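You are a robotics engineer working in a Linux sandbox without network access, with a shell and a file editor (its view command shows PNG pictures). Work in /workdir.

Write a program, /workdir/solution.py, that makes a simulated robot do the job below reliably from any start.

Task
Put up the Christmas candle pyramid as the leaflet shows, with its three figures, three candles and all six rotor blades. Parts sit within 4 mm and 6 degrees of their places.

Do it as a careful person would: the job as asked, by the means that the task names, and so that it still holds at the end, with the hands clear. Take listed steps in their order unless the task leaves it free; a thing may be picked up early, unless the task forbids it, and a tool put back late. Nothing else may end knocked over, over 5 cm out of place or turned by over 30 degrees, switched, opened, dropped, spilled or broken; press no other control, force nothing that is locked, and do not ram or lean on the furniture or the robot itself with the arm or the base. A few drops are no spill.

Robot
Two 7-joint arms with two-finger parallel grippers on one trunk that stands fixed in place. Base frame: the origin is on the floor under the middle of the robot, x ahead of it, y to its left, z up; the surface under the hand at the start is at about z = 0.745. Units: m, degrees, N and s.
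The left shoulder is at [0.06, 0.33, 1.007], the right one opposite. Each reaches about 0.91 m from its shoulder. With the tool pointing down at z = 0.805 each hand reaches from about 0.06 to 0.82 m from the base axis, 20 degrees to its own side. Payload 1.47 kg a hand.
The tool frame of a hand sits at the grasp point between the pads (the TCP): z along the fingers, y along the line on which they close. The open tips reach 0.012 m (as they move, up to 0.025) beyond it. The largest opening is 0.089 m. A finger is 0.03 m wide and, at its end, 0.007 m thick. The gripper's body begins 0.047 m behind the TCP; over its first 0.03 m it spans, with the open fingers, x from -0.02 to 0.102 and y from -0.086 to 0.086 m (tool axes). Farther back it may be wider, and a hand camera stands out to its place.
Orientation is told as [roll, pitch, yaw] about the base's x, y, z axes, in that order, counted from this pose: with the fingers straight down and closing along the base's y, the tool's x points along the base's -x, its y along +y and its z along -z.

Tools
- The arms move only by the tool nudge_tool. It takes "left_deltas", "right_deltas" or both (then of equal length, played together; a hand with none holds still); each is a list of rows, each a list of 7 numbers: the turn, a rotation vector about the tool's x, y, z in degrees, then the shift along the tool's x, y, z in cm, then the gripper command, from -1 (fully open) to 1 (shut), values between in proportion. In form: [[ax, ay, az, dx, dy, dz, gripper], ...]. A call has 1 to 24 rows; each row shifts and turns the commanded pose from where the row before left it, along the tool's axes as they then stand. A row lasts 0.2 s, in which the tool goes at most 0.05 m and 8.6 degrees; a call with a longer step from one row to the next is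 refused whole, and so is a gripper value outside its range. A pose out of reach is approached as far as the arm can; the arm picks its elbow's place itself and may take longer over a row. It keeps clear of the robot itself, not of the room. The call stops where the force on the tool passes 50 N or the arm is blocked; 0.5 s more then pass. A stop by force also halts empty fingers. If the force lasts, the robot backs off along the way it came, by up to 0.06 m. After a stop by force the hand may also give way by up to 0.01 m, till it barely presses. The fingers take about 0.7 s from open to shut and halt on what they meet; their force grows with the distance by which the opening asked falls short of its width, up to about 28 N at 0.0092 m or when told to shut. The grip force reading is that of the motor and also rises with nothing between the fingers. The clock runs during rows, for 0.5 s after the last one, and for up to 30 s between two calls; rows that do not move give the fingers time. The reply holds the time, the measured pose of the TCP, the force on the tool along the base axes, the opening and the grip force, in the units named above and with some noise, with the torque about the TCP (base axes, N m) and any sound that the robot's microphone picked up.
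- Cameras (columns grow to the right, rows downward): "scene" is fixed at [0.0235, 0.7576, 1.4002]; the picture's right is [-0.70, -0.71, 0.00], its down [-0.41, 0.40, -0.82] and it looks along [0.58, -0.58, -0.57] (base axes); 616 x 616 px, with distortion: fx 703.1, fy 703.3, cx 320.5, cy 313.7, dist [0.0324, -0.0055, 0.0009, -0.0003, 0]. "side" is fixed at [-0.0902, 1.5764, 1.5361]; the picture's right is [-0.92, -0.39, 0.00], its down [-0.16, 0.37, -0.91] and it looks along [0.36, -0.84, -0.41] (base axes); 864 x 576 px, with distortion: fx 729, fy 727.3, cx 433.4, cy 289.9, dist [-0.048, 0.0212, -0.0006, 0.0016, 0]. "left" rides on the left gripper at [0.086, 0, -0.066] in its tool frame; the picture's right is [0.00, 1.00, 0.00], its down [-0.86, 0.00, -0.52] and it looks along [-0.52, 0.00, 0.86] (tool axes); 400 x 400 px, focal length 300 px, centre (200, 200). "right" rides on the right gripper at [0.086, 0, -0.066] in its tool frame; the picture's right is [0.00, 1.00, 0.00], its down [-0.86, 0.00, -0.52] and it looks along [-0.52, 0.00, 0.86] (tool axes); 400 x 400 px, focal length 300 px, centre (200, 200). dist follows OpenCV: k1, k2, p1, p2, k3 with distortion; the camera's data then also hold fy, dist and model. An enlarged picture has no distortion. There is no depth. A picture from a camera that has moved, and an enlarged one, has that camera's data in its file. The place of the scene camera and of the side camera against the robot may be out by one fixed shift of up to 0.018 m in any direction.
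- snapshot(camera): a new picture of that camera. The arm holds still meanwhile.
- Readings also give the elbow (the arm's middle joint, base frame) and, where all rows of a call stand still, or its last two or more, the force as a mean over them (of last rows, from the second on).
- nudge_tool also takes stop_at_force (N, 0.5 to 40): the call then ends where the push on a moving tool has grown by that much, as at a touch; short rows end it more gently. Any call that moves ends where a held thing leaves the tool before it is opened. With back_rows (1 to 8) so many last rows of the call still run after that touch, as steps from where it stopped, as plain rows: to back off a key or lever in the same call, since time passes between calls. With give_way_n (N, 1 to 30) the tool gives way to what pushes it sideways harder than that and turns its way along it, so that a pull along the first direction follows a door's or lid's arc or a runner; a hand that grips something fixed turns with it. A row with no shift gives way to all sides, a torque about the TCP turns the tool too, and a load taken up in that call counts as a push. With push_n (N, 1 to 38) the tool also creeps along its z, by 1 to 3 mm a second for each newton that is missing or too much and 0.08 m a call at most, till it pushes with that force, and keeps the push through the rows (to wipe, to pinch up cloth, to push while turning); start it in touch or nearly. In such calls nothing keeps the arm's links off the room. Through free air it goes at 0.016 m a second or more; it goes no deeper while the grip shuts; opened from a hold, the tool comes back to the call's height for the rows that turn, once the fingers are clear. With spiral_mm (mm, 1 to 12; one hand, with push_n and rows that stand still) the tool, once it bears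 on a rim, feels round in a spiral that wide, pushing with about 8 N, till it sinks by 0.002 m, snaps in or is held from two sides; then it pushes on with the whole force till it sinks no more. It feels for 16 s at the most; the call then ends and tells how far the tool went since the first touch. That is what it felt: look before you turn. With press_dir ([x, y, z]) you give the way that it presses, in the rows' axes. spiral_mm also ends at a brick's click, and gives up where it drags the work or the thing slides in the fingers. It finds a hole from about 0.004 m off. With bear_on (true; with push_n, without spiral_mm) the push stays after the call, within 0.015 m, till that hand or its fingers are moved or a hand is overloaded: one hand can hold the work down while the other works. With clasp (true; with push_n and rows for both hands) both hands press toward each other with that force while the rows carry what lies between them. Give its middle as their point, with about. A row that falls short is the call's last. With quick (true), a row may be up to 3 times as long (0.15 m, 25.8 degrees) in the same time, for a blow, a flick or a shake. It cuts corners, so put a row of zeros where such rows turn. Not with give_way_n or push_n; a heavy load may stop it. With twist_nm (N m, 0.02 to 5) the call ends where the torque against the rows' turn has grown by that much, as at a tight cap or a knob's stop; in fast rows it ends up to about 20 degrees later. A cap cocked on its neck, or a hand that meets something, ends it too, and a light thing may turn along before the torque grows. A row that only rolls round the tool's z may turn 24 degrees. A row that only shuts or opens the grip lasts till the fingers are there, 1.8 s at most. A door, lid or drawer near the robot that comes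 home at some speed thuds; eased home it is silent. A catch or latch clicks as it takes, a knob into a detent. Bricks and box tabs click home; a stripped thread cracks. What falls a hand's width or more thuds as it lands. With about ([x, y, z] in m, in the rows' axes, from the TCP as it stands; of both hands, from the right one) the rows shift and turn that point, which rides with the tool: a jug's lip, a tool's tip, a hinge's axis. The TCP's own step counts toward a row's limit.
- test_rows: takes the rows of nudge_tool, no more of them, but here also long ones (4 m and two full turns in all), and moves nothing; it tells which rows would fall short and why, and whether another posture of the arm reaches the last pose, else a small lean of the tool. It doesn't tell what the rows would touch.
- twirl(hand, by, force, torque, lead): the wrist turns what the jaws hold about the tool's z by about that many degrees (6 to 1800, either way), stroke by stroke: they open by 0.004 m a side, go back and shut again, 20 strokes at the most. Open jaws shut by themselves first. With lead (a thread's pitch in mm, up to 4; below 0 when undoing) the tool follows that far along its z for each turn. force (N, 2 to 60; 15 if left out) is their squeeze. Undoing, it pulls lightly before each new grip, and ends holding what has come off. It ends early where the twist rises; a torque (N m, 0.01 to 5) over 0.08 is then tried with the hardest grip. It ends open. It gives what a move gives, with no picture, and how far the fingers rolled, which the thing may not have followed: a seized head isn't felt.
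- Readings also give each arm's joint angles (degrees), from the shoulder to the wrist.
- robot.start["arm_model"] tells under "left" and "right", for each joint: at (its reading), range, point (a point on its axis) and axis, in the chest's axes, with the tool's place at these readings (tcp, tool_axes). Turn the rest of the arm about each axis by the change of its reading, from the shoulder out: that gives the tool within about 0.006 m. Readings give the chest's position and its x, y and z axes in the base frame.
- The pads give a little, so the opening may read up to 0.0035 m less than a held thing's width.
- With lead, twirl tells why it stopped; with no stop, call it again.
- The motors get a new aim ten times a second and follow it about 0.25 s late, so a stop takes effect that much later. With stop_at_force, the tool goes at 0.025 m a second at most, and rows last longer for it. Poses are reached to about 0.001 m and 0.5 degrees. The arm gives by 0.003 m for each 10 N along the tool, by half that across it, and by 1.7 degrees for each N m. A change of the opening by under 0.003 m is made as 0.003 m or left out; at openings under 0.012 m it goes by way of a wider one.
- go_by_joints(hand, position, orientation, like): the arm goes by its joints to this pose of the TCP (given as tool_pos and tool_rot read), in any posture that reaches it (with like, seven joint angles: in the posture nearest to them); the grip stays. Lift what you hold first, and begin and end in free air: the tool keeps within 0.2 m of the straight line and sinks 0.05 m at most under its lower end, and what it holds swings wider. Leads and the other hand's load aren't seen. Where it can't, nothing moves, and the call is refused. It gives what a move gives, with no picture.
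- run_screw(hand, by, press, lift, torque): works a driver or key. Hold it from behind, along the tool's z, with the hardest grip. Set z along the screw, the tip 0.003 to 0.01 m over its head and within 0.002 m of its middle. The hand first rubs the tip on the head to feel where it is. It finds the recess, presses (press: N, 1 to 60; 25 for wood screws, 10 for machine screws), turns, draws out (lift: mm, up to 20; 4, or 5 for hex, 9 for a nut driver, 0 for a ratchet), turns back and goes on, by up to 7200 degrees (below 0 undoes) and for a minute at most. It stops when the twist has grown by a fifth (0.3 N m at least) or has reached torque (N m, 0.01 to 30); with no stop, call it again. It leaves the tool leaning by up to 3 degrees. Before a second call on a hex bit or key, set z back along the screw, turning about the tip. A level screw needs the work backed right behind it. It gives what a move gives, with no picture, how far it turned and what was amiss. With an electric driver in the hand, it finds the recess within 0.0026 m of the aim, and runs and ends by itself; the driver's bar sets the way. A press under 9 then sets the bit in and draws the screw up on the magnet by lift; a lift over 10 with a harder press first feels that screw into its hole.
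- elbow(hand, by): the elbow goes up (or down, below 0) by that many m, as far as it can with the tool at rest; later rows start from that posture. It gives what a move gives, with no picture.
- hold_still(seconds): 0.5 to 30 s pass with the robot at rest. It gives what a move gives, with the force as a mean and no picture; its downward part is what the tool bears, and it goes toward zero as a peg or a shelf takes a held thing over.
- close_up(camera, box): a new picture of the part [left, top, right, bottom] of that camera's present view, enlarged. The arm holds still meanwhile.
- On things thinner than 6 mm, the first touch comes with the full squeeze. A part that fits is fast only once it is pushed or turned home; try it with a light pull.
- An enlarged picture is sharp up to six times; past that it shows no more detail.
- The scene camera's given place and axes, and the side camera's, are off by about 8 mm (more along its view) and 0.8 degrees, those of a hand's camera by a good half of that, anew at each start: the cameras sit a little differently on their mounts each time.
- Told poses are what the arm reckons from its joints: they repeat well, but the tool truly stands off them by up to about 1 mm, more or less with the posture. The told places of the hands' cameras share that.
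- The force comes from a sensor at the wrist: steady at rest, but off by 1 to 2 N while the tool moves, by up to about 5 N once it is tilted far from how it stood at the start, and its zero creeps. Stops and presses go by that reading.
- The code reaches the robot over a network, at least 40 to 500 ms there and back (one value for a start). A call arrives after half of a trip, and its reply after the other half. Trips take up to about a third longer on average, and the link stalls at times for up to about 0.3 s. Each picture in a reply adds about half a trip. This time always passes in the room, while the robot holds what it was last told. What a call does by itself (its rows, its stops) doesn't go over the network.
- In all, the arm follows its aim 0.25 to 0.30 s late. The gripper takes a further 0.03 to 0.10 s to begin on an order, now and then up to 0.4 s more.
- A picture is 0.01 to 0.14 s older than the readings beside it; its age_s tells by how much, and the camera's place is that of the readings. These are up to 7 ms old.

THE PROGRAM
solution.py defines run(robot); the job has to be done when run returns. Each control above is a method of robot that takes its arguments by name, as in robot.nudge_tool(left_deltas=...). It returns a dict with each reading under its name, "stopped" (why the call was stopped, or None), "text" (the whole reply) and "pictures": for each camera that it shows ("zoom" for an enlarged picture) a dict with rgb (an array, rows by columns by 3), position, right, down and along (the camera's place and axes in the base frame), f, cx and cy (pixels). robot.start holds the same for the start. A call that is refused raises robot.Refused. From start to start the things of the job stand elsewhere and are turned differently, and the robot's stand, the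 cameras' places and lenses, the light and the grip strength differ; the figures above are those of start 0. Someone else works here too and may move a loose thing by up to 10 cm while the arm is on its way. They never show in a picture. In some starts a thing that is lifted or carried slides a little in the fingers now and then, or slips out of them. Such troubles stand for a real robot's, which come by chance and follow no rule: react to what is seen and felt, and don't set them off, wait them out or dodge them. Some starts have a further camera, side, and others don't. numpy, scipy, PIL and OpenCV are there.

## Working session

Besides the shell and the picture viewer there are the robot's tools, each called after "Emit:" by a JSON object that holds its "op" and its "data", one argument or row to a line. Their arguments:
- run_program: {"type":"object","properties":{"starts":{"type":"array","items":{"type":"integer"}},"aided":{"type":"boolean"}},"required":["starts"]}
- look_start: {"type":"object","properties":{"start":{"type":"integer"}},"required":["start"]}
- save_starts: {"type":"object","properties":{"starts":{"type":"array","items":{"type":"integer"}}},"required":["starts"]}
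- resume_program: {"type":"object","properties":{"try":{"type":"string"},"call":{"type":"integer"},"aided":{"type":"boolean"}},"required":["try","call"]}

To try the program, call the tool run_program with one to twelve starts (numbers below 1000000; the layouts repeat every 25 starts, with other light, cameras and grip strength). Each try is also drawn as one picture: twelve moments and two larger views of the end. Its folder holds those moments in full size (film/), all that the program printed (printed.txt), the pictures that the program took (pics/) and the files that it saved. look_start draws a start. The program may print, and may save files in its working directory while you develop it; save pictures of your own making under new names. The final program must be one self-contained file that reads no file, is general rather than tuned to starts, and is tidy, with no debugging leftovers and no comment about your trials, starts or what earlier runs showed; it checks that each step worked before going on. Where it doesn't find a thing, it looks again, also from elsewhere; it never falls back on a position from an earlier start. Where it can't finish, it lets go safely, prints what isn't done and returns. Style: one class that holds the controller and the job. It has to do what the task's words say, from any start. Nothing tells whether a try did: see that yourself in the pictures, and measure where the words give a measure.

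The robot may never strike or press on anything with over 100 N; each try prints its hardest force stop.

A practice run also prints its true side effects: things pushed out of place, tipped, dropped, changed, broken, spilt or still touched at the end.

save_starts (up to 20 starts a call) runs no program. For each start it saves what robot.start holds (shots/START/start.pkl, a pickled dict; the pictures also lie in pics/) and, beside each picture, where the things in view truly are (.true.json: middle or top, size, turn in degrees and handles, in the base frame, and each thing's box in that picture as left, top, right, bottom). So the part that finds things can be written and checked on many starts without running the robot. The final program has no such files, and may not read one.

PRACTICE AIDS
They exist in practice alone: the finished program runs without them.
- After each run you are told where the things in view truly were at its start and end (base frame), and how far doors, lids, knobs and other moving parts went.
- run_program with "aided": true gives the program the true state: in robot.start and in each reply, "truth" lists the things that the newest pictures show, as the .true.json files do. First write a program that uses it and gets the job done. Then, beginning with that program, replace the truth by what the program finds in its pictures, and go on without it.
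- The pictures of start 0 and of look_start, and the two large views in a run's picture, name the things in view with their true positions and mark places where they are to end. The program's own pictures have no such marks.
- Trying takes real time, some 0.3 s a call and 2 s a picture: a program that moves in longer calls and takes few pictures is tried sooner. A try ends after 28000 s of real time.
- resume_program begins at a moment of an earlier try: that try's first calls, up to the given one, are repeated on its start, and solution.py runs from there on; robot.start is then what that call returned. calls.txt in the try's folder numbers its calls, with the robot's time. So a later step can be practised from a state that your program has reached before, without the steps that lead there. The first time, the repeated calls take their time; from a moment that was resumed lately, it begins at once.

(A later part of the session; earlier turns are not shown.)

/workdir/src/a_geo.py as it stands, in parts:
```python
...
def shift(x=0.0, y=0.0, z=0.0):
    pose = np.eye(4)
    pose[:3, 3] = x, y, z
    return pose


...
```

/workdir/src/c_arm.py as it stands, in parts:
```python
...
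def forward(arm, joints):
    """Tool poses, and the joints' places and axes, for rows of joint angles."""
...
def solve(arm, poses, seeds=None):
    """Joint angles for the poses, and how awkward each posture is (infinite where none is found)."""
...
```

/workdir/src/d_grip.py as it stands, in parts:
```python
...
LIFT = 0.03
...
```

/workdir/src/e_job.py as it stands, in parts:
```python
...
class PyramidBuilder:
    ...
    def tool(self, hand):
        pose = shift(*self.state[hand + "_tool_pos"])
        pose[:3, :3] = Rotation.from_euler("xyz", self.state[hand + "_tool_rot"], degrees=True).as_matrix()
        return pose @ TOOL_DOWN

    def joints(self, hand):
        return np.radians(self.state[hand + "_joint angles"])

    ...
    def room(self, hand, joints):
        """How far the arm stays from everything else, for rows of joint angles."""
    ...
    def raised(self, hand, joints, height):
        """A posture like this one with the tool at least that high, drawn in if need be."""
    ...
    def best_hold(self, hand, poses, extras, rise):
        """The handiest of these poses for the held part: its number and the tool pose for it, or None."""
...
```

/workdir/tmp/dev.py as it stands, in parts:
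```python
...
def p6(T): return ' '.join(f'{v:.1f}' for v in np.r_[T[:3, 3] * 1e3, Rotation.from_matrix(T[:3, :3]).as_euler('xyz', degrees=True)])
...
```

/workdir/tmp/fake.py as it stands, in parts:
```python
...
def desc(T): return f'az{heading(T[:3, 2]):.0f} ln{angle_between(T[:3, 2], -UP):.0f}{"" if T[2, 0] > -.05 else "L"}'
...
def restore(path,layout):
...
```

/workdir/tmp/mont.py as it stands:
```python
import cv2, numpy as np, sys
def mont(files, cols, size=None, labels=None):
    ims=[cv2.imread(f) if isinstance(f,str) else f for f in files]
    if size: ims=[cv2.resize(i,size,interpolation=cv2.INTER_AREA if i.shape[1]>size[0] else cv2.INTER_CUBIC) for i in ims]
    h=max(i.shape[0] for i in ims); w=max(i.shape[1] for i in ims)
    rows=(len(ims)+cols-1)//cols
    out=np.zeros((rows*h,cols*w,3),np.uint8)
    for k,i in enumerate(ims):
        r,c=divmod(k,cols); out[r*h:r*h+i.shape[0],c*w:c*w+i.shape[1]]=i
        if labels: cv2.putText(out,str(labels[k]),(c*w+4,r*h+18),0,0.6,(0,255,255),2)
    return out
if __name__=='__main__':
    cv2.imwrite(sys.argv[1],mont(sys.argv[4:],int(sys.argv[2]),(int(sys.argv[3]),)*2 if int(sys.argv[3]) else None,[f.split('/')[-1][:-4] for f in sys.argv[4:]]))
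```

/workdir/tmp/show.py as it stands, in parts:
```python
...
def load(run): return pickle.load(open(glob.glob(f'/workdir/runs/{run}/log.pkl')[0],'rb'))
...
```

```bash
cd /workdir; cat tmp/dev.py tmp/fake.py tmp/f1.py tmp/tv.sh tmp/mk.py tmp/m1.py tmp/show.py tmp/ih.py; ls runs
```

```text
# ======================================================== development only
import pickle, time, traceback, base64, zlib
TRACE = open('trace.txt', 'w'); PICS = []; FITS = []; T0 = time.time(); CALLS = [0]; B = [None]; TRUTH = {}
def p6(T): return ' '.join(f'{v:.1f}' for v in np.r_[T[:3, 3] * 1e3, Rotation.from_matrix(T[:3, :3]).as_euler('xyz', degrees=True)])
def log(*a): print(f'[{CALLS[0]} {time.time() - T0:.0f}s c{time.process_time():.0f}]', *a, file=TRACE, flush=True)
class Proxy:
    def __init__(s, r): s.r = r; s.start = r.start; s.Refused = r.Refused
    def __getattr__(s, n):
        def call(**k):
            CALLS[0] += 1
            try: out = getattr(s.r, n)(**k)
            except s.Refused as e: CALLS[0] -= 1; log('   REFUSED', n, str(e)[:300], {a: np.round(v, 3).tolist() for a, v in k.items() if a in ('position', 'orientation', 'like')}); raise
            if out.get('stopped'): log('   stop', n, str(out['stopped'])[:70], [out[h + '_ft_force'] for h in HANDS if h + '_deltas' in k or k.get('hand') == h])
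            if 'truth' in out and out['pictures']: TRUTH[CALLS[0]] = out['truth']
            heard = [l for l in out['text'].split('\n') if any(w in l for w in ('heard', 'sound', 'thud', 'click', 'crack'))]
            if heard: log('   SOUND', heard)
            return out
        return call
NAMES = {id(s): k for k, s in SHAPES.items()}; NAMES[id(FINGER)] = 'finger'
_fit = fit; QUIET = [0]
def fit(sights, pose, spread, frame=None, others=(), search=True):
    out, sup = _fit(sights, pose, spread, frame, others, search)
    if sights and not QUIET[0] and NAMES[id(sights[0][1])] != 'finger':
        d = out @ inverse(pose); m = apply(pose, sights[0][1].middle)
        log(f'  fit#{len(FITS)}', NAMES[id(sights[0][1])], 'p', sorted({v.n for v, _, _ in sights}), f'sup {sup:.2f} by', ((apply(d, m) - m) * 1e3).round(1), Rotation.from_matrix(d[:3, :3]).as_rotvec(degrees=True).round(1), '->', p6(out))
        FITS.append(dict(sights=[(v.n, NAMES[id(s)], o) for v, s, o in sights], start=pose, pose=out, spread=spread, frame=frame, others=[(NAMES[id(s)], p) for s, p in others]))
    return out, sup
def brief(ts): return [(t.kind[:7], round(float(t.merit), 2), *(t.pose[:3, 3] * 1e3).round().astype(int).tolist(), round(tilt(t.pose))) for t in ts]
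def quiet(f, tell):
    def g(*a):
        QUIET[0] += 1
        try: out = f(*a)
        finally: QUIET[0] -= 1
        if not QUIET[0]: tell(out, *a)
        return out
    return g
detect = quiet(detect, lambda o, kind, views, *a: log('  detect', kind, [v.n for v in views][::max(1, len(views) - 1)], [b[1:] for b in brief(o[:a[3] + 1])]))
in_racks = quiet(in_racks, lambda o, *a: log('  racks', brief(o)))
appraise = quiet(appraise, lambda o, *a: log('  appraise', brief([o])))
def wrap(name, before=None, after=None):
    if not hasattr(PyramidBuilder, name): return
    old = getattr(PyramidBuilder, name)
    def new(s, *a, **k):
        if before: before(s, *a, **k)
        try: out = old(s, *a, **k)
        except Setback as e:
            if not hasattr(e, 'told'): e.told = 1; log('SETBACK in', name, ':', e)
            raise
        if after: after(s, out, *a, **k)
        return out
    setattr(PyramidBuilder, name, new)
def keep(s, v, hand, points=None):
    v.n = len(PICS); PICS.append(dict(jpg=cv2.imencode('.png', v.rgb)[1], pose=v.pose, f=v.f, centre=v.centre, tool=v.tool, gap=v.gap, hand=hand, call=CALLS[0], load=(s.held[hand].kind, s.held[hand].in_hand.copy()) if s.held[hand] else None))
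wrap('picture', after=keep)
wrap('calibrate', after=lambda s, o, h: log('calibrate', h, round(o[1], 2), p6(o[0])))
def desc(T): return f'az{heading(T[:3, 2]):.0f} lean{angle_between(T[:3, 2], -UP):.0f}{"" if T[2, 0] > -.05 else " camlow"}'
wrap('take', before=lambda s, p: log('TAKE', p.thing.kind, p6(p.thing.pose), p.hand, f'cost {p.cost:.1f} w{p.width * 1e3:.0f}', desc(p.thing.pose @ p.grip), '' if p.stop is None else 'STOP ' + p6(p.stop)), after=lambda s, o, p: log('  lifted gap', s.gap(p.hand), 'F', s.force(p.hand)))
def off(s, h, g): return p6(inverse(g) @ s.load_pose(h))
wrap('insert', before=lambda s, h, g: log('  insert', desc(s.tool(h)), 'seat', p6(g), 'from', off(s, h, g), 'F', s.force(h)), after=lambda s, o, h, g: log('  inserted', o, off(s, h, g), 'F', s.force(h)))
wrap('put_down', before=lambda s, h: log('PUTDOWN', s.held[h].kind))
wrap('verify', after=lambda s, o, h, t, *a: log('  VERIFIED', t.kind, t.parent is not None))
wrap('enter', after=lambda s, o, t, v: any(t is x for x in s.things) and log('  ENTER', brief([t]), 'seated' if t.parent else ''))
wrap('search', before=lambda s: log('SEARCH', s.missing(), len(s.clues)))
wrap('lose', before=lambda s, t: log('LOSE', t.kind))
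wrap('look_again', before=lambda s, t: log('LOOK AGAIN', t.kind))
for n in ('place', 'move', 'swing', 'nudge', 'outlook', 'fetch', 'check_load'): wrap(n)
def state_of(b):
    ix = {id(t): i for i, t in enumerate(b.things)}
    d = {k: v for k, v in b.__dict__.items() if k not in ('robot', 'state', 'things', 'held', 'busy_with') and not callable(v)}
    d['things'] = [{**{k: v for k, v in t.__dict__.items() if k != 'shape'}, 'parent': ix.get(id(t.parent))} for t in b.things]
    d['held'] = {h: ix.get(id(t)) for h, t in b.held.items()}; d['calls'] = CALLS[0]
    return d
def checkpoint(b, tag=''):
    pickle.dump(state_of(b), open(f'ck{CALLS[0]}.pkl', 'wb')); dump(b) if len(PICS) > getattr(dump, 'n', 0) + 25 else None
def dump(b):
    dump.n = len(PICS); pickle.dump(dict(pics=PICS, fits=FITS, state=state_of(b), truth=TRUTH), open('log.pkl', 'wb'))
def restore(robot, d):
    b = PyramidBuilder.__new__(PyramidBuilder)
    CALLS[0] = d.pop('calls'); b.__dict__.update(d); b.robot = robot; b.state = robot.start; b.busy_with = None
    b.things = [Record(shape=SHAPES[t['kind']], **t) for t in d['things']]
    for t in b.things: t.parent = None if t.parent is None else b.things[t.parent]
    b.held = {h: None if i is None else b.things[i] for h, i in d['held'].items()}
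    return b
STEPS = [0]; SETBACKS = []
class Enough(Exception): pass
def before_step(s):
    checkpoint(s); STEPS[0] += 1
    if len(SETBACKS) >= MOST_SETBACKS or time.time() - T0 > MOST_TIME or DONE(s): raise Enough()
wrap('advance', before=before_step)
wrap('recover', before=lambda s: SETBACKS.append(1))
MOST_SETBACKS = 8; MOST_TIME = 4000; DONE = lambda s: False
def run(robot):
    robot = Proxy(robot)
    b = B[0] = restore(robot, pickle.loads(zlib.decompress(base64.b64decode(RESUME)))) if RESUME else PyramidBuilder(robot)
    if RESUME: b.get_ready = lambda: None
    try: main(b)
    except Enough: log('ENOUGH'); print('dev stop')
    except BaseException: log(traceback.format_exc()); print(traceback.format_exc()[-300:])
    finally: dump(b); log('end')
exec(open('/workdir/tmp/o.py').read())
def desc(T): return f'az{heading(T[:3, 2]):.0f} ln{angle_between(T[:3, 2], -UP):.0f}{"" if T[2, 0] > -.05 else "L"}'
class Fake:
    class Refused(Exception): pass
    def __init__(s,layout):
        s.start=pickle.load(open(f'/workdir/shots/{layout%25}/start.pkl','rb')); s.arms={h:arm_chain(s.start,h) for h in HANDS}
        s.q={h:np.radians(s.start[h+'_joint angles']) for h in HANDS}; s.gap=dict.fromkeys(HANDS,WIDEST); s.n=0; s.talk=False; s.width=None; s.hops=[]
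    def pose(s,h): return forward(s.arms[h],s.q[h][None])[0][0]
    def reply(s,stopped=None):
        s.n+=1; d={'stopped':stopped}
        for h in HANDS:
            T=s.pose(h); d|={h+'_tool_pos':T[:3,3],h+'_tool_rot':Rotation.from_matrix((T@TOOL_DOWN)[:3,:3]).as_euler('xyz',degrees=True),h+'_joint angles':np.degrees(s.q[h]),h+'_finger_gap':s.gap[h],h+'_ft_force':[0,0,0]}
        return d
    def nudge_tool(s,**k):
        h=[h for h in HANDS if h+'_deltas' in k][0]; T=s.pose(h); rows=np.array(k[h+'_deltas'])
        for r in rows: T=T@screw(np.r_[r[3:6]/100,np.radians(r[:3])])
        s.gap[h]=(1-rows[-1,6])/2*WIDEST if rows[-1,6]<1 else s.width
        if np.abs(rows[:,:6]).max()>0:
            arm=s.arms[h]; wide=Record(**{**arm.__dict__,'low':arm.low-0.09,'high':arm.high+0.09}); q,c=solve(wide,T,s.q[h])
            if np.isinf(c[0]): print('   SHORT',h,p6(T).round(),np.degrees(s.q[h]).round()); return s.reply('short')
            s.q[h]=q[0]
        return s.reply()
    def go_by_joints(s,hand,position,orientation,like):
        s.hops.append((hand,s.q[hand],np.radians(like),s.q[HANDS[hand=='left']]))
        if s.talk: print('  hop',s.n+1,hand,np.degrees(s.q[hand]).round(),'->',np.round(like),(np.array(position)*1e3).round())
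        s.q[hand]=np.radians(like); return s.reply()
def restore(path,layout):
    d=pickle.load(open(path,'rb')); r=Fake(layout); b=PyramidBuilder(r); r.n=d.pop('calls'); b.__dict__.update(d)
    b.things=[Record(shape=SHAPES[t['kind']],**t) for t in d['things']]
    for t in b.things: t.parent=None if t.parent is None else b.things[t.parent]
    b.held={h:None if i is None else b.things[i] for h,i in d['held'].items()}
    for h in HANDS:
        r.q[h]=solve(b.arms[h],b.aim[h])[0][0]; r.gap[h]=b.held[h].width if b.held[h] else b.opening[h]
    r.n-=1; b.state=r.reply(); return r,b
exec(open('/workdir/tmp/fake.py').read())
class Done(Exception): pass
def pic(*a): raise Done
PyramidBuilder.picture=pic
for run,c,l in (('017_start25',190,25),('017_start27',524,27),('017_start45',649,45)):
    r,b=restore(f'runs/{run}/ck{c}.pkl',l); r.talk=True; print(run)
    try: b.advance()
    except Done: pass
print(np.degrees(b.arms['left'].low).round(),np.degrees(b.arms['left'].high).round(), r.start['arm_model']['left']['range'])
print(b.arms['left'].points.round(3), b.arms['left'].axes.round(2))
#!/bin/bash
# tv.sh RUN from to [pattern to drop]
awk -v a=$2 -v b=$3 '{n=substr($1,2)+0; if(n>=a&&n<=b) print}' /workdir/runs/$1/trace.txt | grep -v "${4:-zzzz}" | sed -E 's/^\[([0-9]+) [0-9]+s c[0-9]+\] +/\1 /; s/stop nudge_tool stopped in (row [0-9]+) \([a-z]+ hand\): the force on the tool changed by[a-z ]*/touch \1 /; s/ +/ /g' | cut -c1-${W:-170}
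import sys,glob,base64,zlib
src=''.join(open(f).read() for f in sorted(glob.glob('/workdir/src/*.py')))
if len(sys.argv)>1:
    ck=base64.b64encode(zlib.compress(open(sys.argv[2],'rb').read())).decode() if len(sys.argv)>2 else ''
    src+=open('/workdir/tmp/dev.py').read()+f'RESUME = {ck!r}\n'+open(sys.argv[1]).read()
open('/workdir/solution.py','w').write(src); compile(src,'s','exec')
def main(b):
    b.run()
exec(open('/workdir/tmp/o.py').read())
SH=dict(SHAPES,finger=FINGER)
def load(run): return pickle.load(open(glob.glob(f'/workdir/runs/{run}/log.pkl')[0],'rb'))
def vw(L,n):
    d=L['pics'][n]; v=make_view(cv2.imdecode(d['jpg'],1),d['pose'],d['f'],d['centre'],d['tool'],d['gap']); v.n=n; v.side=d['hand']; v.load=[(SH[d['load'][0]],v.tool@d['load'][1])] if d['load'] else []; v.held=d['load'] and d['load'][0]; return v
def showfit(L,k,scale=1.5,which=-1):
    F=L['fits'][k]; n=sorted({s[0] for s in F['sights']})[which]; v=vw(L,n)
    if v.held==F['sights'][0][1]: v.load=[]
    im=cv2.resize(v.rgb[...,::-1],None,fx=scale,fy=scale,interpolation=cv2.INTER_CUBIC)
    for m,s,o in F['sights']:
        if m==n:
            p,w=visible_edges(v,SH[s],F['pose']@o,[(SH[a],b) for a,b in F['others']],500)
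            for u in (project(v,p)+.5)*scale-.5: cv2.circle(im,tuple(np.round(u*8).astype(int).tolist()),5,(255,255,0),-1,cv2.LINE_AA,3)
    cv2.putText(im,f'#{k} p{n}',(4,16),0,.55,(0,255,255),2); return im
if __name__=='__main__':
    L=load(sys.argv[1]); sc=float(sys.argv[3])
    ims=[cv2.resize(vw(L,int(a[1:])).rgb[...,::-1],None,fx=sc,fy=sc) if a[0]=='p' else showfit(L,int(a),sc) for a in sys.argv[4:]]
    cv2.imwrite('/workdir/tmp/a.png',mont(ims,int(sys.argv[2])))
exec(open('tmp/show.py').read().split("if __name__")[0]); exec(open('tmp/tr.py').read())
# true centre of the held thing in the tool frame against the estimate
MID={'turntable':17,'fir':30,'snowman':29,'candle':27.4,'pillar':63.5,'shaft':61.7,'hub':23.5}
for run in sys.argv[1:]:
    L=load(run); last=None; line=''
    for n,d in enumerate(L['pics']):
        if not d['load'] or d['call'] not in L['truth']: continue
        kind,ih=d['load']; est=apply(d['tool']@ih, np.array([0,0,MID[kind]*MM]) if kind in MID else SHAPES[kind].middle)
        ts=[t for t in L['truth'][d['call']] if NAME.get(t['name'])==kind and norm(np.array(t['centre'])-est)<0.03]
        if last is None or n>last+1: print(line); line=f'{run[-2:]} p{n} {kind[:5]}:'
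        last=n
        if ts: line+=f" {((np.array(ts[0]['centre'])-est)@d['tool'][:3,:3]*1e3).round(1)} t{ts[0]['tilt']}/{tilt(d['tool']@ih):.0f}"
        else: line+=' -'
    print(line)
002_start1
004_start0
005_start0
006_start0
007_start0
008_start0
009_start0
010_start20
011_start0
012_start0
013_start0
013_start23
014_start25
014_start26
014_start27
014_start30
014_start31
014_start33
014_start36
014_start38
014_start40
014_start43
014_start46
014_start48
015_start20
015_start46
016_start20
017_start25
017_start27
017_start45
017_start46
018_start25
018_start27
018_start45
019_start25
020_start25
021_start25
```

View /workdir/start0/pics/000_scene.png

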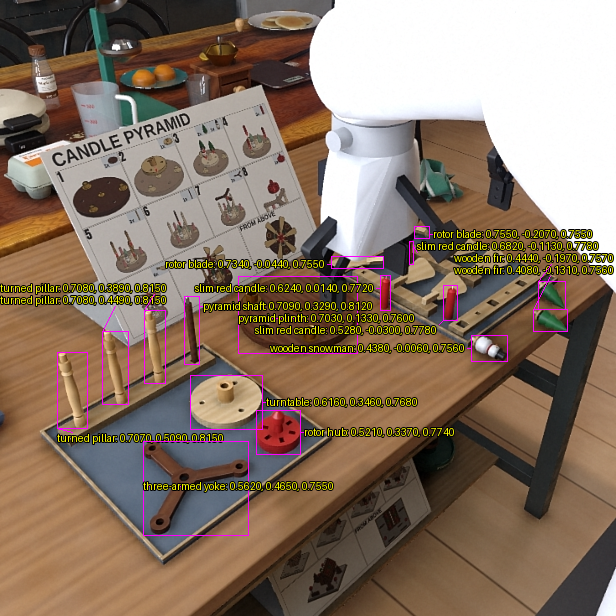

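```bash
cd /workdir; ls runs/017_start45 | head -50; cat tmp/o.py tmp/tr.py; W=150 tmp/tv.sh 017_start45 0 800 'touch\|fit#\|stop nudge\|detect\|appraise' | tail -80
```

```text
calls.txt
ck101.pkl
ck118.pkl
ck133.pkl
ck165.pkl
ck178.pkl
ck192.pkl
ck202.pkl
ck234.pkl
ck248.pkl
ck263.pkl
ck275.pkl
ck29.pkl
ck290.pkl
ck303.pkl
ck361.pkl
ck377.pkl
ck388.pkl
ck408.pkl
ck421.pkl
ck438.pkl
ck450.pkl
ck465.pkl
ck477.pkl
ck494.pkl
ck509.pkl
ck512.pkl
ck524.pkl
ck535.pkl
ck549.pkl
ck564.pkl
ck578.pkl
ck589.pkl
ck610.pkl
ck625.pkl
ck633.pkl
ck649.pkl
ck651.pkl
ck652.pkl
ck653.pkl
ck658.pkl
ck673.pkl
ck688.pkl
ck701.pkl
ck728.pkl
ck87.pkl
film
film.png
log.pkl
pics
import sys,pickle,json,glob,time,os
sys.path.insert(0,'/workdir/tmp')
from mont import mont
for f in sorted(glob.glob('/workdir/src/*.py')): exec(compile(open(f).read(),f,'exec'))
def toview(d):
    if 'make_view' in globals(): return make_view(d['rgb'],d['pose'],d['f'],d['centre'],d['tool'],d['gap'])
    return Record(rgb=d['rgb'],tone=cv2.GaussianBlur(np.log(d['rgb'].astype(np.float32)+25),(0,0),0.7),pose=d['pose'],f=d['f'],centre=d['centre'],tool=d['tool'],gap=d['gap'],hand=[(FINGER,d['tool']@p) for p in finger_poses(d['gap'])])
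def draw(view,items,scale=1,others=(),im=None,col=(255,255,0)):
    if im is None: im=cv2.resize(view.rgb[...,::-1],None,fx=scale,fy=scale,interpolation=cv2.INTER_CUBIC)
    for sh,pose in items:
        p,w=visible_edges(view,sh,pose,others,1500)
        for u in (project(view,p)+.5)*scale-.5: cv2.circle(im,tuple(np.round(u*8).astype(int).tolist()),4,col,-1,cv2.LINE_AA,3)
    return im
def survey(s):
    D=pickle.load(open(f'runs/014_start{s}/log.pkl','rb')); return D,[toview(d) for d in D['log'] if d['f']<310]
STARTS=[25, 26, 27, 30, 31, 33, 36, 38, 40, 43, 46, 48]
def p6(T): return np.r_[T[:3,3]*1e3,Rotation.from_matrix(T[:3,:3]).as_euler('xyz',degrees=True)].round(2)
np.set_printoptions(suppress=True,linewidth=200)
NAME={'pyramid plinth':'plinth','turntable':'turntable','wooden snowman':'snowman','wooden fir':'fir','slim red candle':'candle','turned pillar':'pillar','pyramid shaft':'shaft','three-armed yoke':'yoke','rotor hub':'hub','rotor blade':'blade'}
def truth(s):
    T={}
    for f in glob.glob(f'/workdir/shots/{s%25}/pics/*.true.json'):
        for t in json.load(open(f))['things']: T[(t['name'],tuple(t['centre']))]=t
    return [dict(t,kind=NAME[t['name']]) for t in T.values()]
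285 insert az-53 lean14 seat 639.3 170.9 763.1 0.0 -0.1 5.9 from 0.0 0.0 16.8 -0.1 -0.3 0.1 F [-0.2 0.8 0.6]
287 inserted True -0.3 -0.2 -0.3 -0.0 -0.2 0.1 F [-0.1 1.5 0.6]
290 VERIFIED candle True
290 TAKE candle 523.5 -91.2 751.5 0.0 0.3 6.3 left cost 0.8 w14 az-39 lean15 
303 lifted gap 0.0136 F [-0.2 0.9 0.7]
312 insert az-40 lean14 seat 531.1 93.0 762.9 -0.0 -0.1 5.6 from -0.4 0.3 17.0 -0.1 0.0 0.2 F [-0.5 0.9 0.5]
361 inserted False 1.0 -1.3 28.3 -0.2 -0.2 0.2 F [-0.2 1.1 0.6]
361 SETBACK in place : the candle did not go in
368 insert az-39 lean15 seat 531.2 92.5 763.1 0.0 -0.1 5.9 from -0.2 -0.4 16.3 0.3 0.1 0.1 F [-0.4 1.4 0.3]
374 inserted True -0.7 0.1 0.1 0.2 0.0 0.1 F [0.6 1.1 1.1]
377 VERIFIED candle True
377 TAKE pillar 698.6 467.7 751.0 0.1 -0.4 2.1 left cost 0.7 w14 az17 lean15 
388 lifted gap 0.0136 F [ 0.1 1.1 -0.2]
402 insert az5 lean15 seat 674.5 106.6 751.3 -0.0 -0.0 -9.1 from -0.2 -0.3 13.8 -0.0 -0.0 0.0 F [ 0. 0.6 -0.1]
405 inserted True 0.2 -0.2 -1.8 0.0 -0.1 0.0 F [-0.3 0.5 0.7]
408 VERIFIED pillar True
408 TAKE pillar 700.5 407.3 751.5 -0.0 -0.4 1.9 left cost 0.7 w14 az2 lean15 
421 lifted gap 0.014 F [ 0.1 0.8 -0.1]
431 insert az4 lean15 seat 581.6 39.7 751.0 -0.0 -0.0 5.8 from 0.2 -0.1 14.2 -0.1 -0.2 0.1 F [-0.4 0.6 0.3]
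435 inserted True 0.3 -0.2 -2.6 -0.0 -0.2 0.1 F [-0.9 1.4 3.4]
438 VERIFIED pillar True
438 TAKE pillar 702.8 346.9 751.9 -0.1 -0.3 2.1 left cost 0.7 w14 az2 lean15 
450 lifted gap 0.014 F [-0.4 0.7 0.3]
459 insert az6 lean15 seat 570.3 153.5 751.1 0.0 0.1 5.9 from -0.0 0.4 14.6 0.1 0.0 -0.0 F [0. 1.1 0.2]
462 inserted True -0.5 0.1 -1.4 0.1 0.0 -0.0 F [0.3 0.5 0.7]
465 VERIFIED pillar True
465 TAKE shaft 704.6 286.4 750.9 -0.2 -0.2 2.4 left cost 0.7 w10 az2 lean15 
477 lifted gap 0.0101 F [0.1 0.7 0. ]
487 insert az-1 lean15 seat 608.7 100.1 777.2 0.1 0.0 -1.1 from -0.3 0.3 23.4 0.1 -0.1 -0.1 F [-0.4 0.6 -0.2]
491 inserted True 0.7 0.4 -0.9 0.1 0.0 -0.1 F [-1.2 1.2 1.9]
494 VERIFIED shaft True
494 TAKE yoke 537.3 418.6 751.2 0.4 0.3 2.3 left cost 2.0 w16 az-59 lean4 
509 SETBACK in take : the fingers did not close on the yoke
509 TAKE yoke 536.7 419.3 751.2 -0.0 0.3 2.2 left cost 3.0 w16 az-61 lean5 
512 LOSE yoke
512 SETBACK in take : the yoke is not where it was
512 SEARCH ['yoke'] 1
524 racks []
524 ENTER [('yoke', 0.21, 593, 391, 750, 1)] 
524 TAKE yoke 592.8 390.6 750.4 -0.1 0.8 -119.4 left cost 2.8 w16 az-57 lean15 
535 lifted gap 0.0161 F [-0.5 1.3 0.3]
543 insert az-55 lean15 seat 608.0 100.5 867.7 0.1 -0.0 -114.1 from -0.1 0.3 37.1 -0.2 -0.2 0.1 F [-0.5 1.1 0.4]
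546 inserted True 0.3 0.1 -1.7 0.1 -0.2 -0.0 F [-0.3 1.2 1.6]
549 VERIFIED yoke True
549 TAKE hub 516.2 289.6 751.4 1.6 1.0 -147.0 left cost 0.9 w16 az102 lean14 
564 lifted gap 0.0161 F [ 0.9 2. -0.4]
572 insert az64 lean15 seat 610.4 100.5 889.2 0.0 0.2 164.1 from -0.0 -0.2 15.4 -0.2 -0.1 0.3 F [ 0.8 1.6 -0.4]
575 inserted True -0.2 -0.0 -0.2 -0.2 -0.1 0.3 F [0.2 1.2 1.1]
578 VERIFIED hub True
578 TAKE blade 622.3 -286.0 761.9 -33.8 7.4 32.7 left cost 3.1 w9 az-41 lean34 
589 lifted gap 0.0091 F [-0.4 0.5 0.9]
601 insert az43 lean18 seat 622.8 113.4 903.3 -0.3 -0.3 44.4 from 0.3 -0.1 15.7 -0.1 -0.1 0.0 F [0.1 1. 0.3]
607 inserted True 0.0 -0.4 1.2 -0.2 0.1 0.1 F [0.7 1.3 5.5]
610 VERIFIED blade True
610 TAKE blade 764.1 -93.9 756.2 -33.4 7.9 90.1 right cost 7.1 w13 az86 lean37 STOP 545.1 310.2 764.4 -32.0 10.0 45.0
625 lifted gap 0.0091 F [-0.7 0.3 0.1]
625 PUTDOWN blade
633 TAKE blade 545.7 309.7 762.4 -32.1 9.5 45.1 left cost 3.4 w9 az-32 lean32 
649 lifted gap 0.0091 F [-0.8 0. 0.6]
651 REFUSED go_by_joints it found no way there; nothing moved
651 SETBACK in swing : the left arm could not take its way
652 REFUSED go_by_joints it found no way there; nothing moved
652 SETBACK in swing : the left arm could not take its way
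653 REFUSED go_by_joints it found no way there; nothing moved
653 SETBACK in swing : the left arm could not take its way
653 PUTDOWN blade
658 TAKE blade 698.4 -67.7 766.1 -2.7 2.4 -89.8 right cost 2.6 w9 az99 lean18 
673 lifted gap 0.0091 F [-0.6 0.4 -0.4]
682 insert az42 lean8 seat 598.0 89.2 906.3 -0.5 -6.3 -135.2 from 0.7 0.2 14.6 -0.1 -0.2 0.2 F [-0.7 0.6 -0.1]
685 inserted True -0.7 0.6 -2.8 -0.1 -0.1 0.2 F [-0.8 0.3 0.6]
688 VERIFIED blade True
688 TAKE blade 632.7 -67.4 765.2 -1.2 2.5 -89.8 right cost 3.9 w9 az91 lean48 
701 lifted gap 0.0088 F [-0.5 0. -0.1]
709 insert az106 lean54 seat 614.7 81.8 903.1 0.2 0.1 -75.1 from 0.3 -0.3 14.6 -0.0 0.2 -0.2 F [-0.4 0.4 0. ]
728 inserted False 0.2 -0.2 26.7 0.2 -0.1 -0.2 F [-0.3 0.3 -0.1]
728 SETBACK in place : the blade did not go in
728 PUTDOWN blade
728 SETBACK in put_down : there is no place for the blade
728 ENOUGH
728 end
```

```bash
cd /workdir; W=190 tmp/tv.sh 017_start45 595 610; W=190 tmp/tv.sh 017_start45 675 728 | head -50; for s in 27 46; do echo == $s; W=150 tmp/tv.sh 017_start$s 0 900 'touch\|fit#\|stop nudge\|detect\|appraise\|ENTER\|lifted' | tail -22; done
```

```text
598 fit#177 hub p [116, 117] sup 0.75 by [-0. 0.1 0.3] [ 0.5 0.1 -0. ] -> 610.0 100.8 889.3 -0.1 0.5 164.4
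600 fit#178 blade p [118] sup 0.57 by [ 0.7 -0.4 -0.6] [-0.6 0.8 -0.3] -> 622.2 113.3 921.6 -0.4 -0.2 44.2
600 fit#179 blade p [118] sup 0.67 by [ 1.1 -0. 0.2] [-1.1 1.8 -0.2] -> 622.6 113.6 923.2 -0.1 0.9 44.4
600 fit#180 hub p [116, 117, 118] sup 0.74 by [-0. -0. -0.] [ 0. 0.1 -0. ] -> 610.0 100.8 889.3 -0.1 0.4 164.4
601 insert az43 lean18 seat 622.8 113.4 903.3 -0.3 -0.3 44.4 from 0.3 -0.1 15.7 -0.1 -0.1 0.0 F [0.1 1. 0.3]
603 touch row 16 [[0.2, 1.2, 1.3]]
605 touch row 7 [[0.2, 1.2, 1.1]]
607 inserted True 0.0 -0.4 1.2 -0.2 0.1 0.1 F [0.7 1.3 5.5]
610 fit#181 hub p [119] sup 0.64 by [1.9 1.3 0. ] [-2.5 3.1 0.6] -> 610.7 101.1 889.3 3.1 -1.9 164.9
610 fit#182 blade p [119] sup 0.87 by [ 0.5 -0.4 -5.2] [-2. 5.6 -0.7] -> 624.3 114.4 901.3 2.7 9.0 44.5
610 VERIFIED blade True
610 TAKE blade 764.1 -93.9 756.2 -33.4 7.9 90.1 right cost 7.1 w13 az86 lean37 STOP 545.1 310.2 764.4 -32.0 10.0 45.0
677 fit#189 blade p [126] sup 0.35 by [ 0.4 -0.7 0.5] [-0.8 0.3 0.3] -> 560.4 80.6 950.0 0.1 -4.3 -134.7
677 fit#190 blade p [126] sup 0.69 by [ 0.9 1.9 -2.4] [ 2.1 -1. -1.6] -> 562.0 82.5 949.4 -1.1 -1.3 -136.5
677 fit#191 hub p [126] sup 0.38 by [-0.1 0.3 1.1] [-1.7 1.7 -0.2] -> 609.9 100.7 890.5 5.3 2.9 104.8
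677 fit#192 hub p [126] sup 0.26 by [0. 0.4 1.1] [-0.7 2.1 3.5] -> 609.9 101.0 890.5 5.7 -0.1 128.4
677 fit#193 hub p [126] sup 0.28 by [-0.1 0.1 0.7] [-1.8 2.4 2.7] -> 609.7 100.4 890.2 6.3 -1.7 147.6
677 fit#194 hub p [126] sup 0.77 by [-0.1 0.3 0.9] [-1.8 1.4 -0.3] -> 610.0 100.6 890.3 5.2 -2.8 164.6
677 fit#195 hub p [126] sup 0.31 by [-0. 0.1 0.8] [-2. 1.9 -5. ] -> 609.7 100.5 890.2 4.2 -4.8 179.8
677 fit#196 hub p [126] sup 0.29 by [0. 0.2 0.7] [-1.5 2. 4.3] -> 610.0 100.6 890.2 1.6 -5.9 -150.8
677 fit#197 hub p [126] sup 0.40 by [-0.1 0.3 1. ] [-1.6 1.7 0.3] -> 609.8 100.7 890.4 -0.2 -6.0 -134.8
679 fit#198 hub p [126, 127] sup 0.77 by [-0.1 0.2 0.1] [ 0.2 0.8 -0. ] -> 609.5 100.9 890.4 5.2 -3.6 164.5
681 fit#199 blade p [128] sup 0.64 by [-0.4 0.2 -0.2] [ 0.5 -0.5 -0.1] -> 599.2 90.2 923.9 -0.6 -5.8 -135.4
681 fit#200 blade p [128] sup 0.78 by [-0.6 -2.4 -1.3] [-0.6 1.5 1.3] -> 597.8 88.3 921.2 -1.2 -8.0 -133.9
681 fit#201 hub p [126, 127, 128] sup 0.73 by [-0. -0.1 -0. ] [ 0. -0. 0.1] -> 609.5 100.8 890.4 5.2 -3.5 164.6
682 insert az42 lean8 seat 598.0 89.2 906.3 -0.5 -6.3 -135.2 from 0.7 0.2 14.6 -0.1 -0.2 0.2 F [-0.7 0.6 -0.1]
685 inserted True -0.7 0.6 -2.8 -0.1 -0.1 0.2 F [-0.8 0.3 0.6]
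688 fit#202 hub p [129] sup 0.72 by [-2.3 -2.5 -0.3] [ 2.2 -2.7 0.3] -> 608.4 99.2 890.0 2.4 -1.5 165.0
688 fit#203 blade p [129] sup 0.64 by [ 0. -0.3 -2.5] [ 2.5 -1.6 0.2] -> 596.2 87.0 904.7 -0.8 0.1 -134.7
688 VERIFIED blade True
688 TAKE blade 632.7 -67.4 765.2 -1.2 2.5 -89.8 right cost 3.9 w9 az91 lean48 
694 fit#204 blade p [130] sup 0.92 by [ 1.6 -0.9 0. ] [ 0.8 0.1 -0.2] -> 634.4 -68.2 765.9 -1.4 3.3 -89.9
696 fit#205 blade p [130, 131] sup 0.84 by [-0.5 -0.3 0.7] [-0.2 -1.4 -0.5] -> 634.4 -68.5 766.4 0.0 3.1 -90.4
701 lifted gap 0.0088 F [-0.5 0. -0.1]
704 fit#206 blade p [132] sup 0.65 by [ 0.5 -0.1 0.2] [-0.2 -0.9 -0.3] -> 581.1 37.5 949.9 -1.6 -1.9 -75.4
704 fit#207 blade p [132] sup 0.72 by [-0.3 -0.4 0.6] [-1.6 -1.2 -1.7] -> 581.5 37.3 949.2 -1.8 -3.3 -76.9
704 fit#208 hub p [132] sup 0.23 by [ 1.4 -0.6 0.2] [-0.7 -0.5 -2.7] -> 610.0 98.3 890.2 2.2 2.2 102.4
704 fit#209 hub p [132] sup 0.19 by [ 1. -1.1 -0.2] [ 1. -1.8 -0. ] -> 610.1 98.5 889.8 0.8 0.6 125.1
704 fit#210 hub p [132] sup 0.24 by [ 1. -0.8 0.2] [-0.1 -1.8 3.1] -> 610.1 98.4 890.2 1.8 0.9 148.1
704 fit#211 hub p [132] sup 0.70 by [ 0.7 -1.4 1.1] [ 2.5 -3.4 0. ] -> 610.5 98.8 891.0 -0.9 1.1 165.1
704 fit#212 hub p [132] sup 0.28 by [ 1.6 -1.2 -0.1] [ 1.4 -0.5 -1.7] -> 610.2 98.5 889.9 0.4 -1.6 -176.6
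704 fit#213 hub p [132] sup 0.20 by [ 1. -0.7 -0. ] [-0.4 -1.7 -2. ] -> 610.1 98.3 890.0 1.9 -1.3 -157.0
704 fit#214 hub p [132] sup 0.24 by [ 1.1 -0.8 -0.6] [-0.5 -2.7 -1.9] -> 610.6 98.2 889.4 2.2 -1.3 -136.9
706 fit#215 hub p [132, 133] sup 0.76 by [ 0.2 0.5 -1.7] [-0.5 1.1 -0.2] -> 610.3 99.1 889.3 -0.2 0.2 164.9
708 fit#216 blade p [134] sup 0.65 by [-0.2 -0.2 0.8] [-0.4 -0.7 -0.9] -> 614.3 81.5 920.8 0.1 -0.4 -75.8
708 fit#217 blade p [134] sup 0.77 by [ 0.1 -0.7 9.7] [-8.4 -3. -0.9] -> 614.8 80.1 923.2 0.4 -8.7 -75.8
708 fit#218 hub p [132, 133, 134] sup 0.76 by [-0.1 0.1 -0.2] [0. 0.1 0. ] -> 610.2 99.2 889.1 -0.2 0.2 164.9
709 insert az106 lean54 seat 614.7 81.8 903.1 0.2 0.1 -75.1 from 0.3 -0.3 14.6 -0.0 0.2 -0.2 F [-0.4 0.4 0. ]
712 touch row 5 [[-0.4, 0.2, 1.7]]
714 touch row 6 [[-0.2, 0.0, 1.6]]
717 touch row 6 [[-0.2, 0.0, 2.0]]
720 touch row 6 [[-0.6, 0.2, 1.9]]
723 touch row 5 [[-0.4, -0.1, 1.8]]
726 touch row 5 [[-0.3, 0.4, 1.5]]
728 inserted False 0.2 -0.2 26.7 0.2 -0.1 -0.2 F [-0.3 0.3 -0.1]
728 SETBACK in place : the blade did not go in
728 PUTDOWN blade
728 SETBACK in put_down : there is no place for the blade
728 ENOUGH
728 end
== 27
417 SETBACK in place : the snowman did not go in
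417 PUTDOWN snowman
419 stop go_by_joints stopped (right hand): the held thing left the tool; the commanded pose [[0.1, 0.4, 0.1]]
419 LOSE snowman
419 SETBACK in check_load : the snowman slipped out of the fingers
419 SEARCH ['snowman'] 1
433 racks []
448 SEARCH ['snowman'] 0
509 racks []
509 TAKE fir 443.6 -267.6 755.0 98.7 74.6 -90.4 left cost 4.2 w23 az-9 lean62 
525 REFUSED go_by_joints it found no way there; nothing moved
525 SETBACK in swing : the left arm could not take its way
526 REFUSED go_by_joints it found no way there; nothing moved
526 SETBACK in swing : the left arm could not take its way
527 REFUSED go_by_joints it found no way there; nothing moved
527 SETBACK in swing : the left arm could not take its way
527 PUTDOWN fir
532 TAKE snowman 451.6 -191.5 759.0 -115.8 72.6 -27.5 left cost 7.5 w23 az-59 lean27 camlow STOP 603.8 299.5 763.6 180.0 86.0 90.0
534 REFUSED go_by_joints it found no way there; nothing moved
534 SETBACK in swing : the left arm could not take its way
534 ENOUGH
534 end
== 46
584 VERIFIED hub True
584 TAKE blade 653.9 -175.8 760.4 -36.3 6.1 -114.5 right cost 4.6 w9 az94 lean61 
607 insert az59 lean46 seat 645.9 152.2 902.6 -0.1 0.2 -120.0 from -0.3 -0.5 15.3 -0.2 0.1 0.2 F [0.4 0.2 0.6]
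609 inserted True -0.7 0.6 1.0 -0.2 0.5 0.2 F [0.3 0.3 1.8]
612 VERIFIED blade True
612 TAKE blade 726.8 -193.1 760.4 -34.6 8.3 -108.9 right cost 6.5 w9 az91 lean70 
637 insert az4 lean58 seat 636.0 165.6 902.4 -4.5 3.1 -179.2 from -0.0 0.5 14.8 0.1 0.2 0.1 F [0.4 0.5 0.7]
640 inserted True -0.4 -0.5 0.7 0.1 0.3 0.1 F [0.2 0.6 2. ]
643 VERIFIED blade True
643 TAKE blade 793.0 14.0 757.3 -28.1 3.9 -136.4 right cost 6.8 w13 az40 lean29 STOP 547.1 84.6 758.4 -32.0 10.0 180.0
657 PUTDOWN blade
657 SETBACK in move : the right arm found no free way
657 PUTDOWN blade
657 SETBACK in move : the right arm found no free way
657 PUTDOWN blade
657 SETBACK in move : the right arm found no free way
657 PUTDOWN blade
657 SETBACK in move : the right arm found no free way
657 PUTDOWN blade
657 SETBACK in move : the right arm found no free way
657 ENOUGH
657 end
```

```bash
cd /workdir; python3 tmp/show.py 017_start45 3 1.4 178 179 199 200 216 217
```

```text
(no output)
```

View /workdir/tmp/a.png

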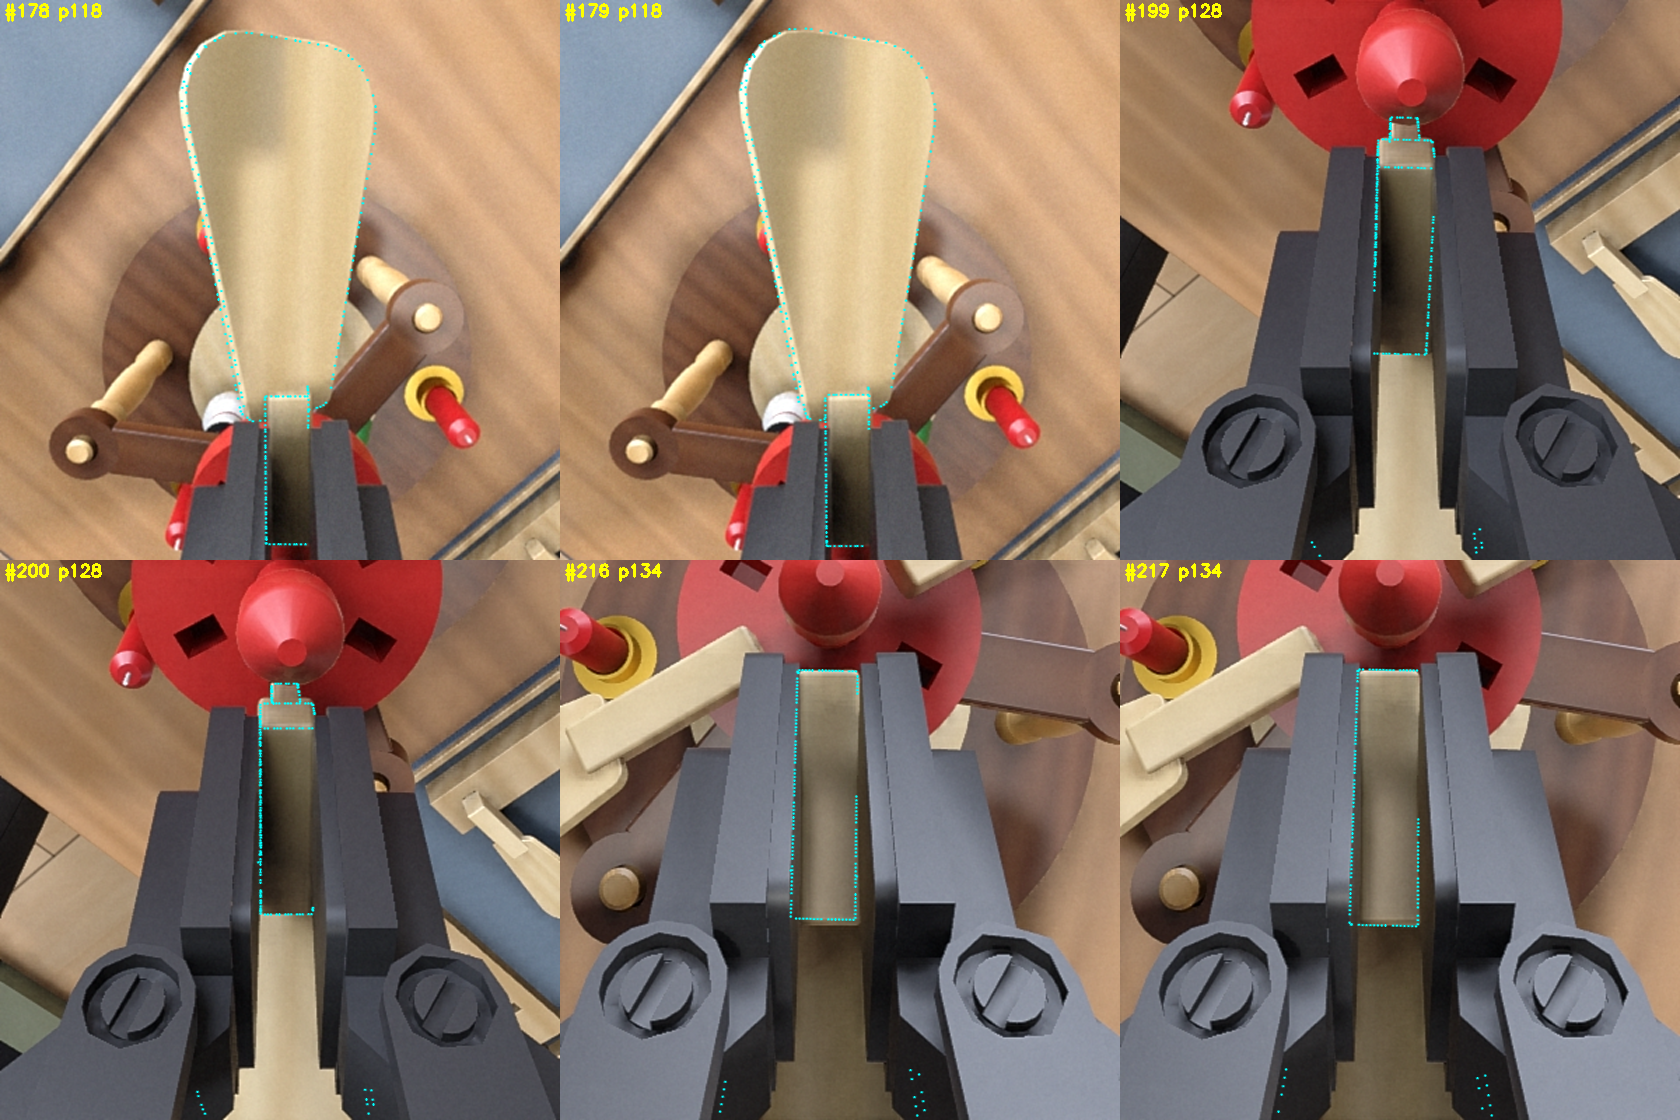

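```bash
cd /workdir; cat > tmp/f2.py <<'E'
exec(open('/workdir/tmp/fake.py').read())
r,b=restore('runs/017_start46/ck657.pkl',46); r.talk=True
h='right'; load=b.held[h]
print(p6(b.tool(h)),np.degrees(b.joints(h)).round(), p6(b.tool('left')), b.parked)
ch=b.best_hold(h,[load.stop],[0],LIFT); print(ch and p6(ch[1]), desc(ch[1]))
goal=shift(0,0,LIFT)@ch[1]; q,s=solve(b.arms[h],goal); print(np.degrees(q).round(),s)
start=b.joints(h); floor=min(goal[2,3],b.tool(h)[2,3])
for rise in (0,.03,.06,.09,.13,.18,.24,.32):
    stops=[start,b.raised(h,start,floor+rise),b.raised(h,q[0],floor+rise),q[0]]
    print(rise,[forward(b.arms[h],s[None])[0][0][:3,3].round(3).tolist() for s in stops],[ (b.room(h,np.linspace(a,c,12))*1e3).round().astype(int).tolist() for a,c in zip(stops,stops[1:])])
for t in b.things: print(t.kind,p6(t.pose).round(), t.parent and t.parent.kind)
E
OMP_NUM_THREADS=1 python3 tmp/f2.py
```

```text
[ 784.79    3.57  813.05 -178.52  -27.76   43.13] [ 22.  63.   2.  55.  15.  37. -31.] [ 404.36  490.46 1106.92  179.99  -15.03   25.01] {'left': True, 'right': False}
[ 531.95   80.98  785.67 -177.57  -35.03   -1.08] az3 ln35
[[ 50.  30.  -7. 110. -58.  22.  97.]] [0.43125385]
0 [[0.785, 0.004, 0.813], [0.785, 0.004, 0.813], [0.532, 0.081, 0.816], [0.532, 0.081, 0.816]] [[18, 18, 18, 18, 18, 18, 18, 18, 18, 18, 18, 18], [18, 19, 20, 19, 10, -16, -35, -22, -23, -1, 19, 30], [30, 30, 30, 30, 30, 30, 30, 30, 30, 30, 30, 30]]
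0.03 [[0.785, 0.004, 0.813], [0.785, 0.004, 0.843], [0.532, 0.081, 0.843], [0.532, 0.081, 0.816]] [[18, 21, 24, 26, 29, 30, 30, 30, 30, 30, 30, 30], [30, 30, 30, 30, 19, -1, -24, -19, -5, 10, 12, 23], [23, 22, 22, 22, 22, 23, 25, 26, 28, 30, 30, 30]]
0.06 [[0.785, 0.004, 0.813], [0.785, 0.004, 0.873], [0.532, 0.081, 0.873], [0.532, 0.081, 0.816]] [[18, 24, 29, 30, 30, 30, 30, 30, 30, 30, 30, 30], [30, 30, 30, 30, 26, 5, -7, -12, -10, -1, 7, 23], [23, 24, 26, 25, 25, 22, 22, 21, 22, 26, 29, 30]]
0.09 [[0.785, 0.004, 0.813], [0.785, 0.004, 0.903], [0.532, 0.081, 0.903], [0.532, 0.081, 0.816]] [[18, 26, 30, 30, 30, 30, 30, 30, 30, 30, 30, 30], [30, 30, 30, 30, 30, 21, 12, 0, -1, -1, 8, 30], [30, 29, 27, 22, 21, 24, 23, 22, 21, 21, 27, 30]]
0.13 [[0.785, 0.004, 0.813], [0.785, 0.004, 0.943], [0.532, 0.081, 0.943], [0.532, 0.081, 0.816]] [[18, 30, 30, 30, 30, 30, 30, 30, 30, 30, 30, 30], [30, 30, 30, 30, 30, 20, 15, 14, 6, 16, 30, 30], [30, 30, 30, 30, 25, 25, 18, 21, 21, 21, 24, 30]]
0.18 [[0.785, 0.004, 0.813], [0.757, -0.009, 0.993], [0.532, 0.081, 0.993], [0.532, 0.081, 0.816]] [[18, 30, 30, 30, 30, 30, 30, 30, 30, 30, 30, 30], [30, 30, 30, 30, 30, 30, 30, 30, 30, 30, 30, 30], [30, 30, 30, 30, 30, 26, 20, 20, 17, 19, 20, 30]]
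0.24 [[0.785, 0.004, 0.813], [0.757, -0.009, 1.053], [0.532, 0.081, 1.053], [0.532, 0.081, 0.816]] [[18, 30, 30, 30, 30, 30, 30, 30, 30, 30, 30, 30], [30, 30, 30, 30, 30, 30, 30, 30, 30, 30, 30, 30], [30, 30, 30, 30, 30, 30, 24, 18, 15, 12, 19, 30]]
0.32 [[0.785, 0.004, 0.813], [0.712, -0.03, 1.133], [0.532, 0.081, 1.133], [0.532, 0.081, 0.816]] [[18, 30, 30, 30, 30, 30, 30, 30, 30, 30, 30, 30], [30, 30, 30, 30, 30, 30, 30, 30, 30, 30, 30, 30], [30, 30, 30, 30, 30, 30, 30, 23, 10, 7, 15, 30]]
plinth [657. 168. 743.  -0.   0.  66.] None
frame tray [602. 426. 745.   0.   0.   0.] None
blade tray [ 602. -125.  745.    0.    0.   -0.] None
leaflet [840.  82. 747.  -0.   0.   0.] None
blade [633. -17. 765.  -2.   3. -90.] None
blade [567. -17. 766.  -2.   3. -91.] None
blade [ 567. -139.  765.   -1.    2.  -90.] None
shaft [657. 168. 776.  -0.  -0.   0.] turntable
fir [679. 191. 765.  -0.   0. 105.] turntable
snowman [626. 177. 765.  -0.   0. 105.] turntable
candle [702. 105. 762.  -0.   0.  20.] plinth
fir [665. 137. 765.  -0.  -0.   0.] turntable
pillar [629. 108. 750.  -0.   0.   6.] plinth
pillar [618. 222. 749.  -0.   0.   6.] plinth
pillar [722. 174. 749.  -0.   0.   6.] plinth
turntable [657. 168. 762.   0.   0. 165.] plinth
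hub [ 652.  166.  889.   -4.    5. -178.] shaft
yoke [ 657.  168.  866.    0.   -0. -114.] plinth
blade [ 643.  148.  901.    2.   10. -118.] hub
blade [ 791.   14.  756.  -31.    3. -136.] None
candle [580. 160. 762.  -0.  -0. -54.] plinth
candle [688. 238. 761.  -0.  -0. -69.] plinth
blade [ 633.  164.  901.   -3.    9. -179.] hub
```

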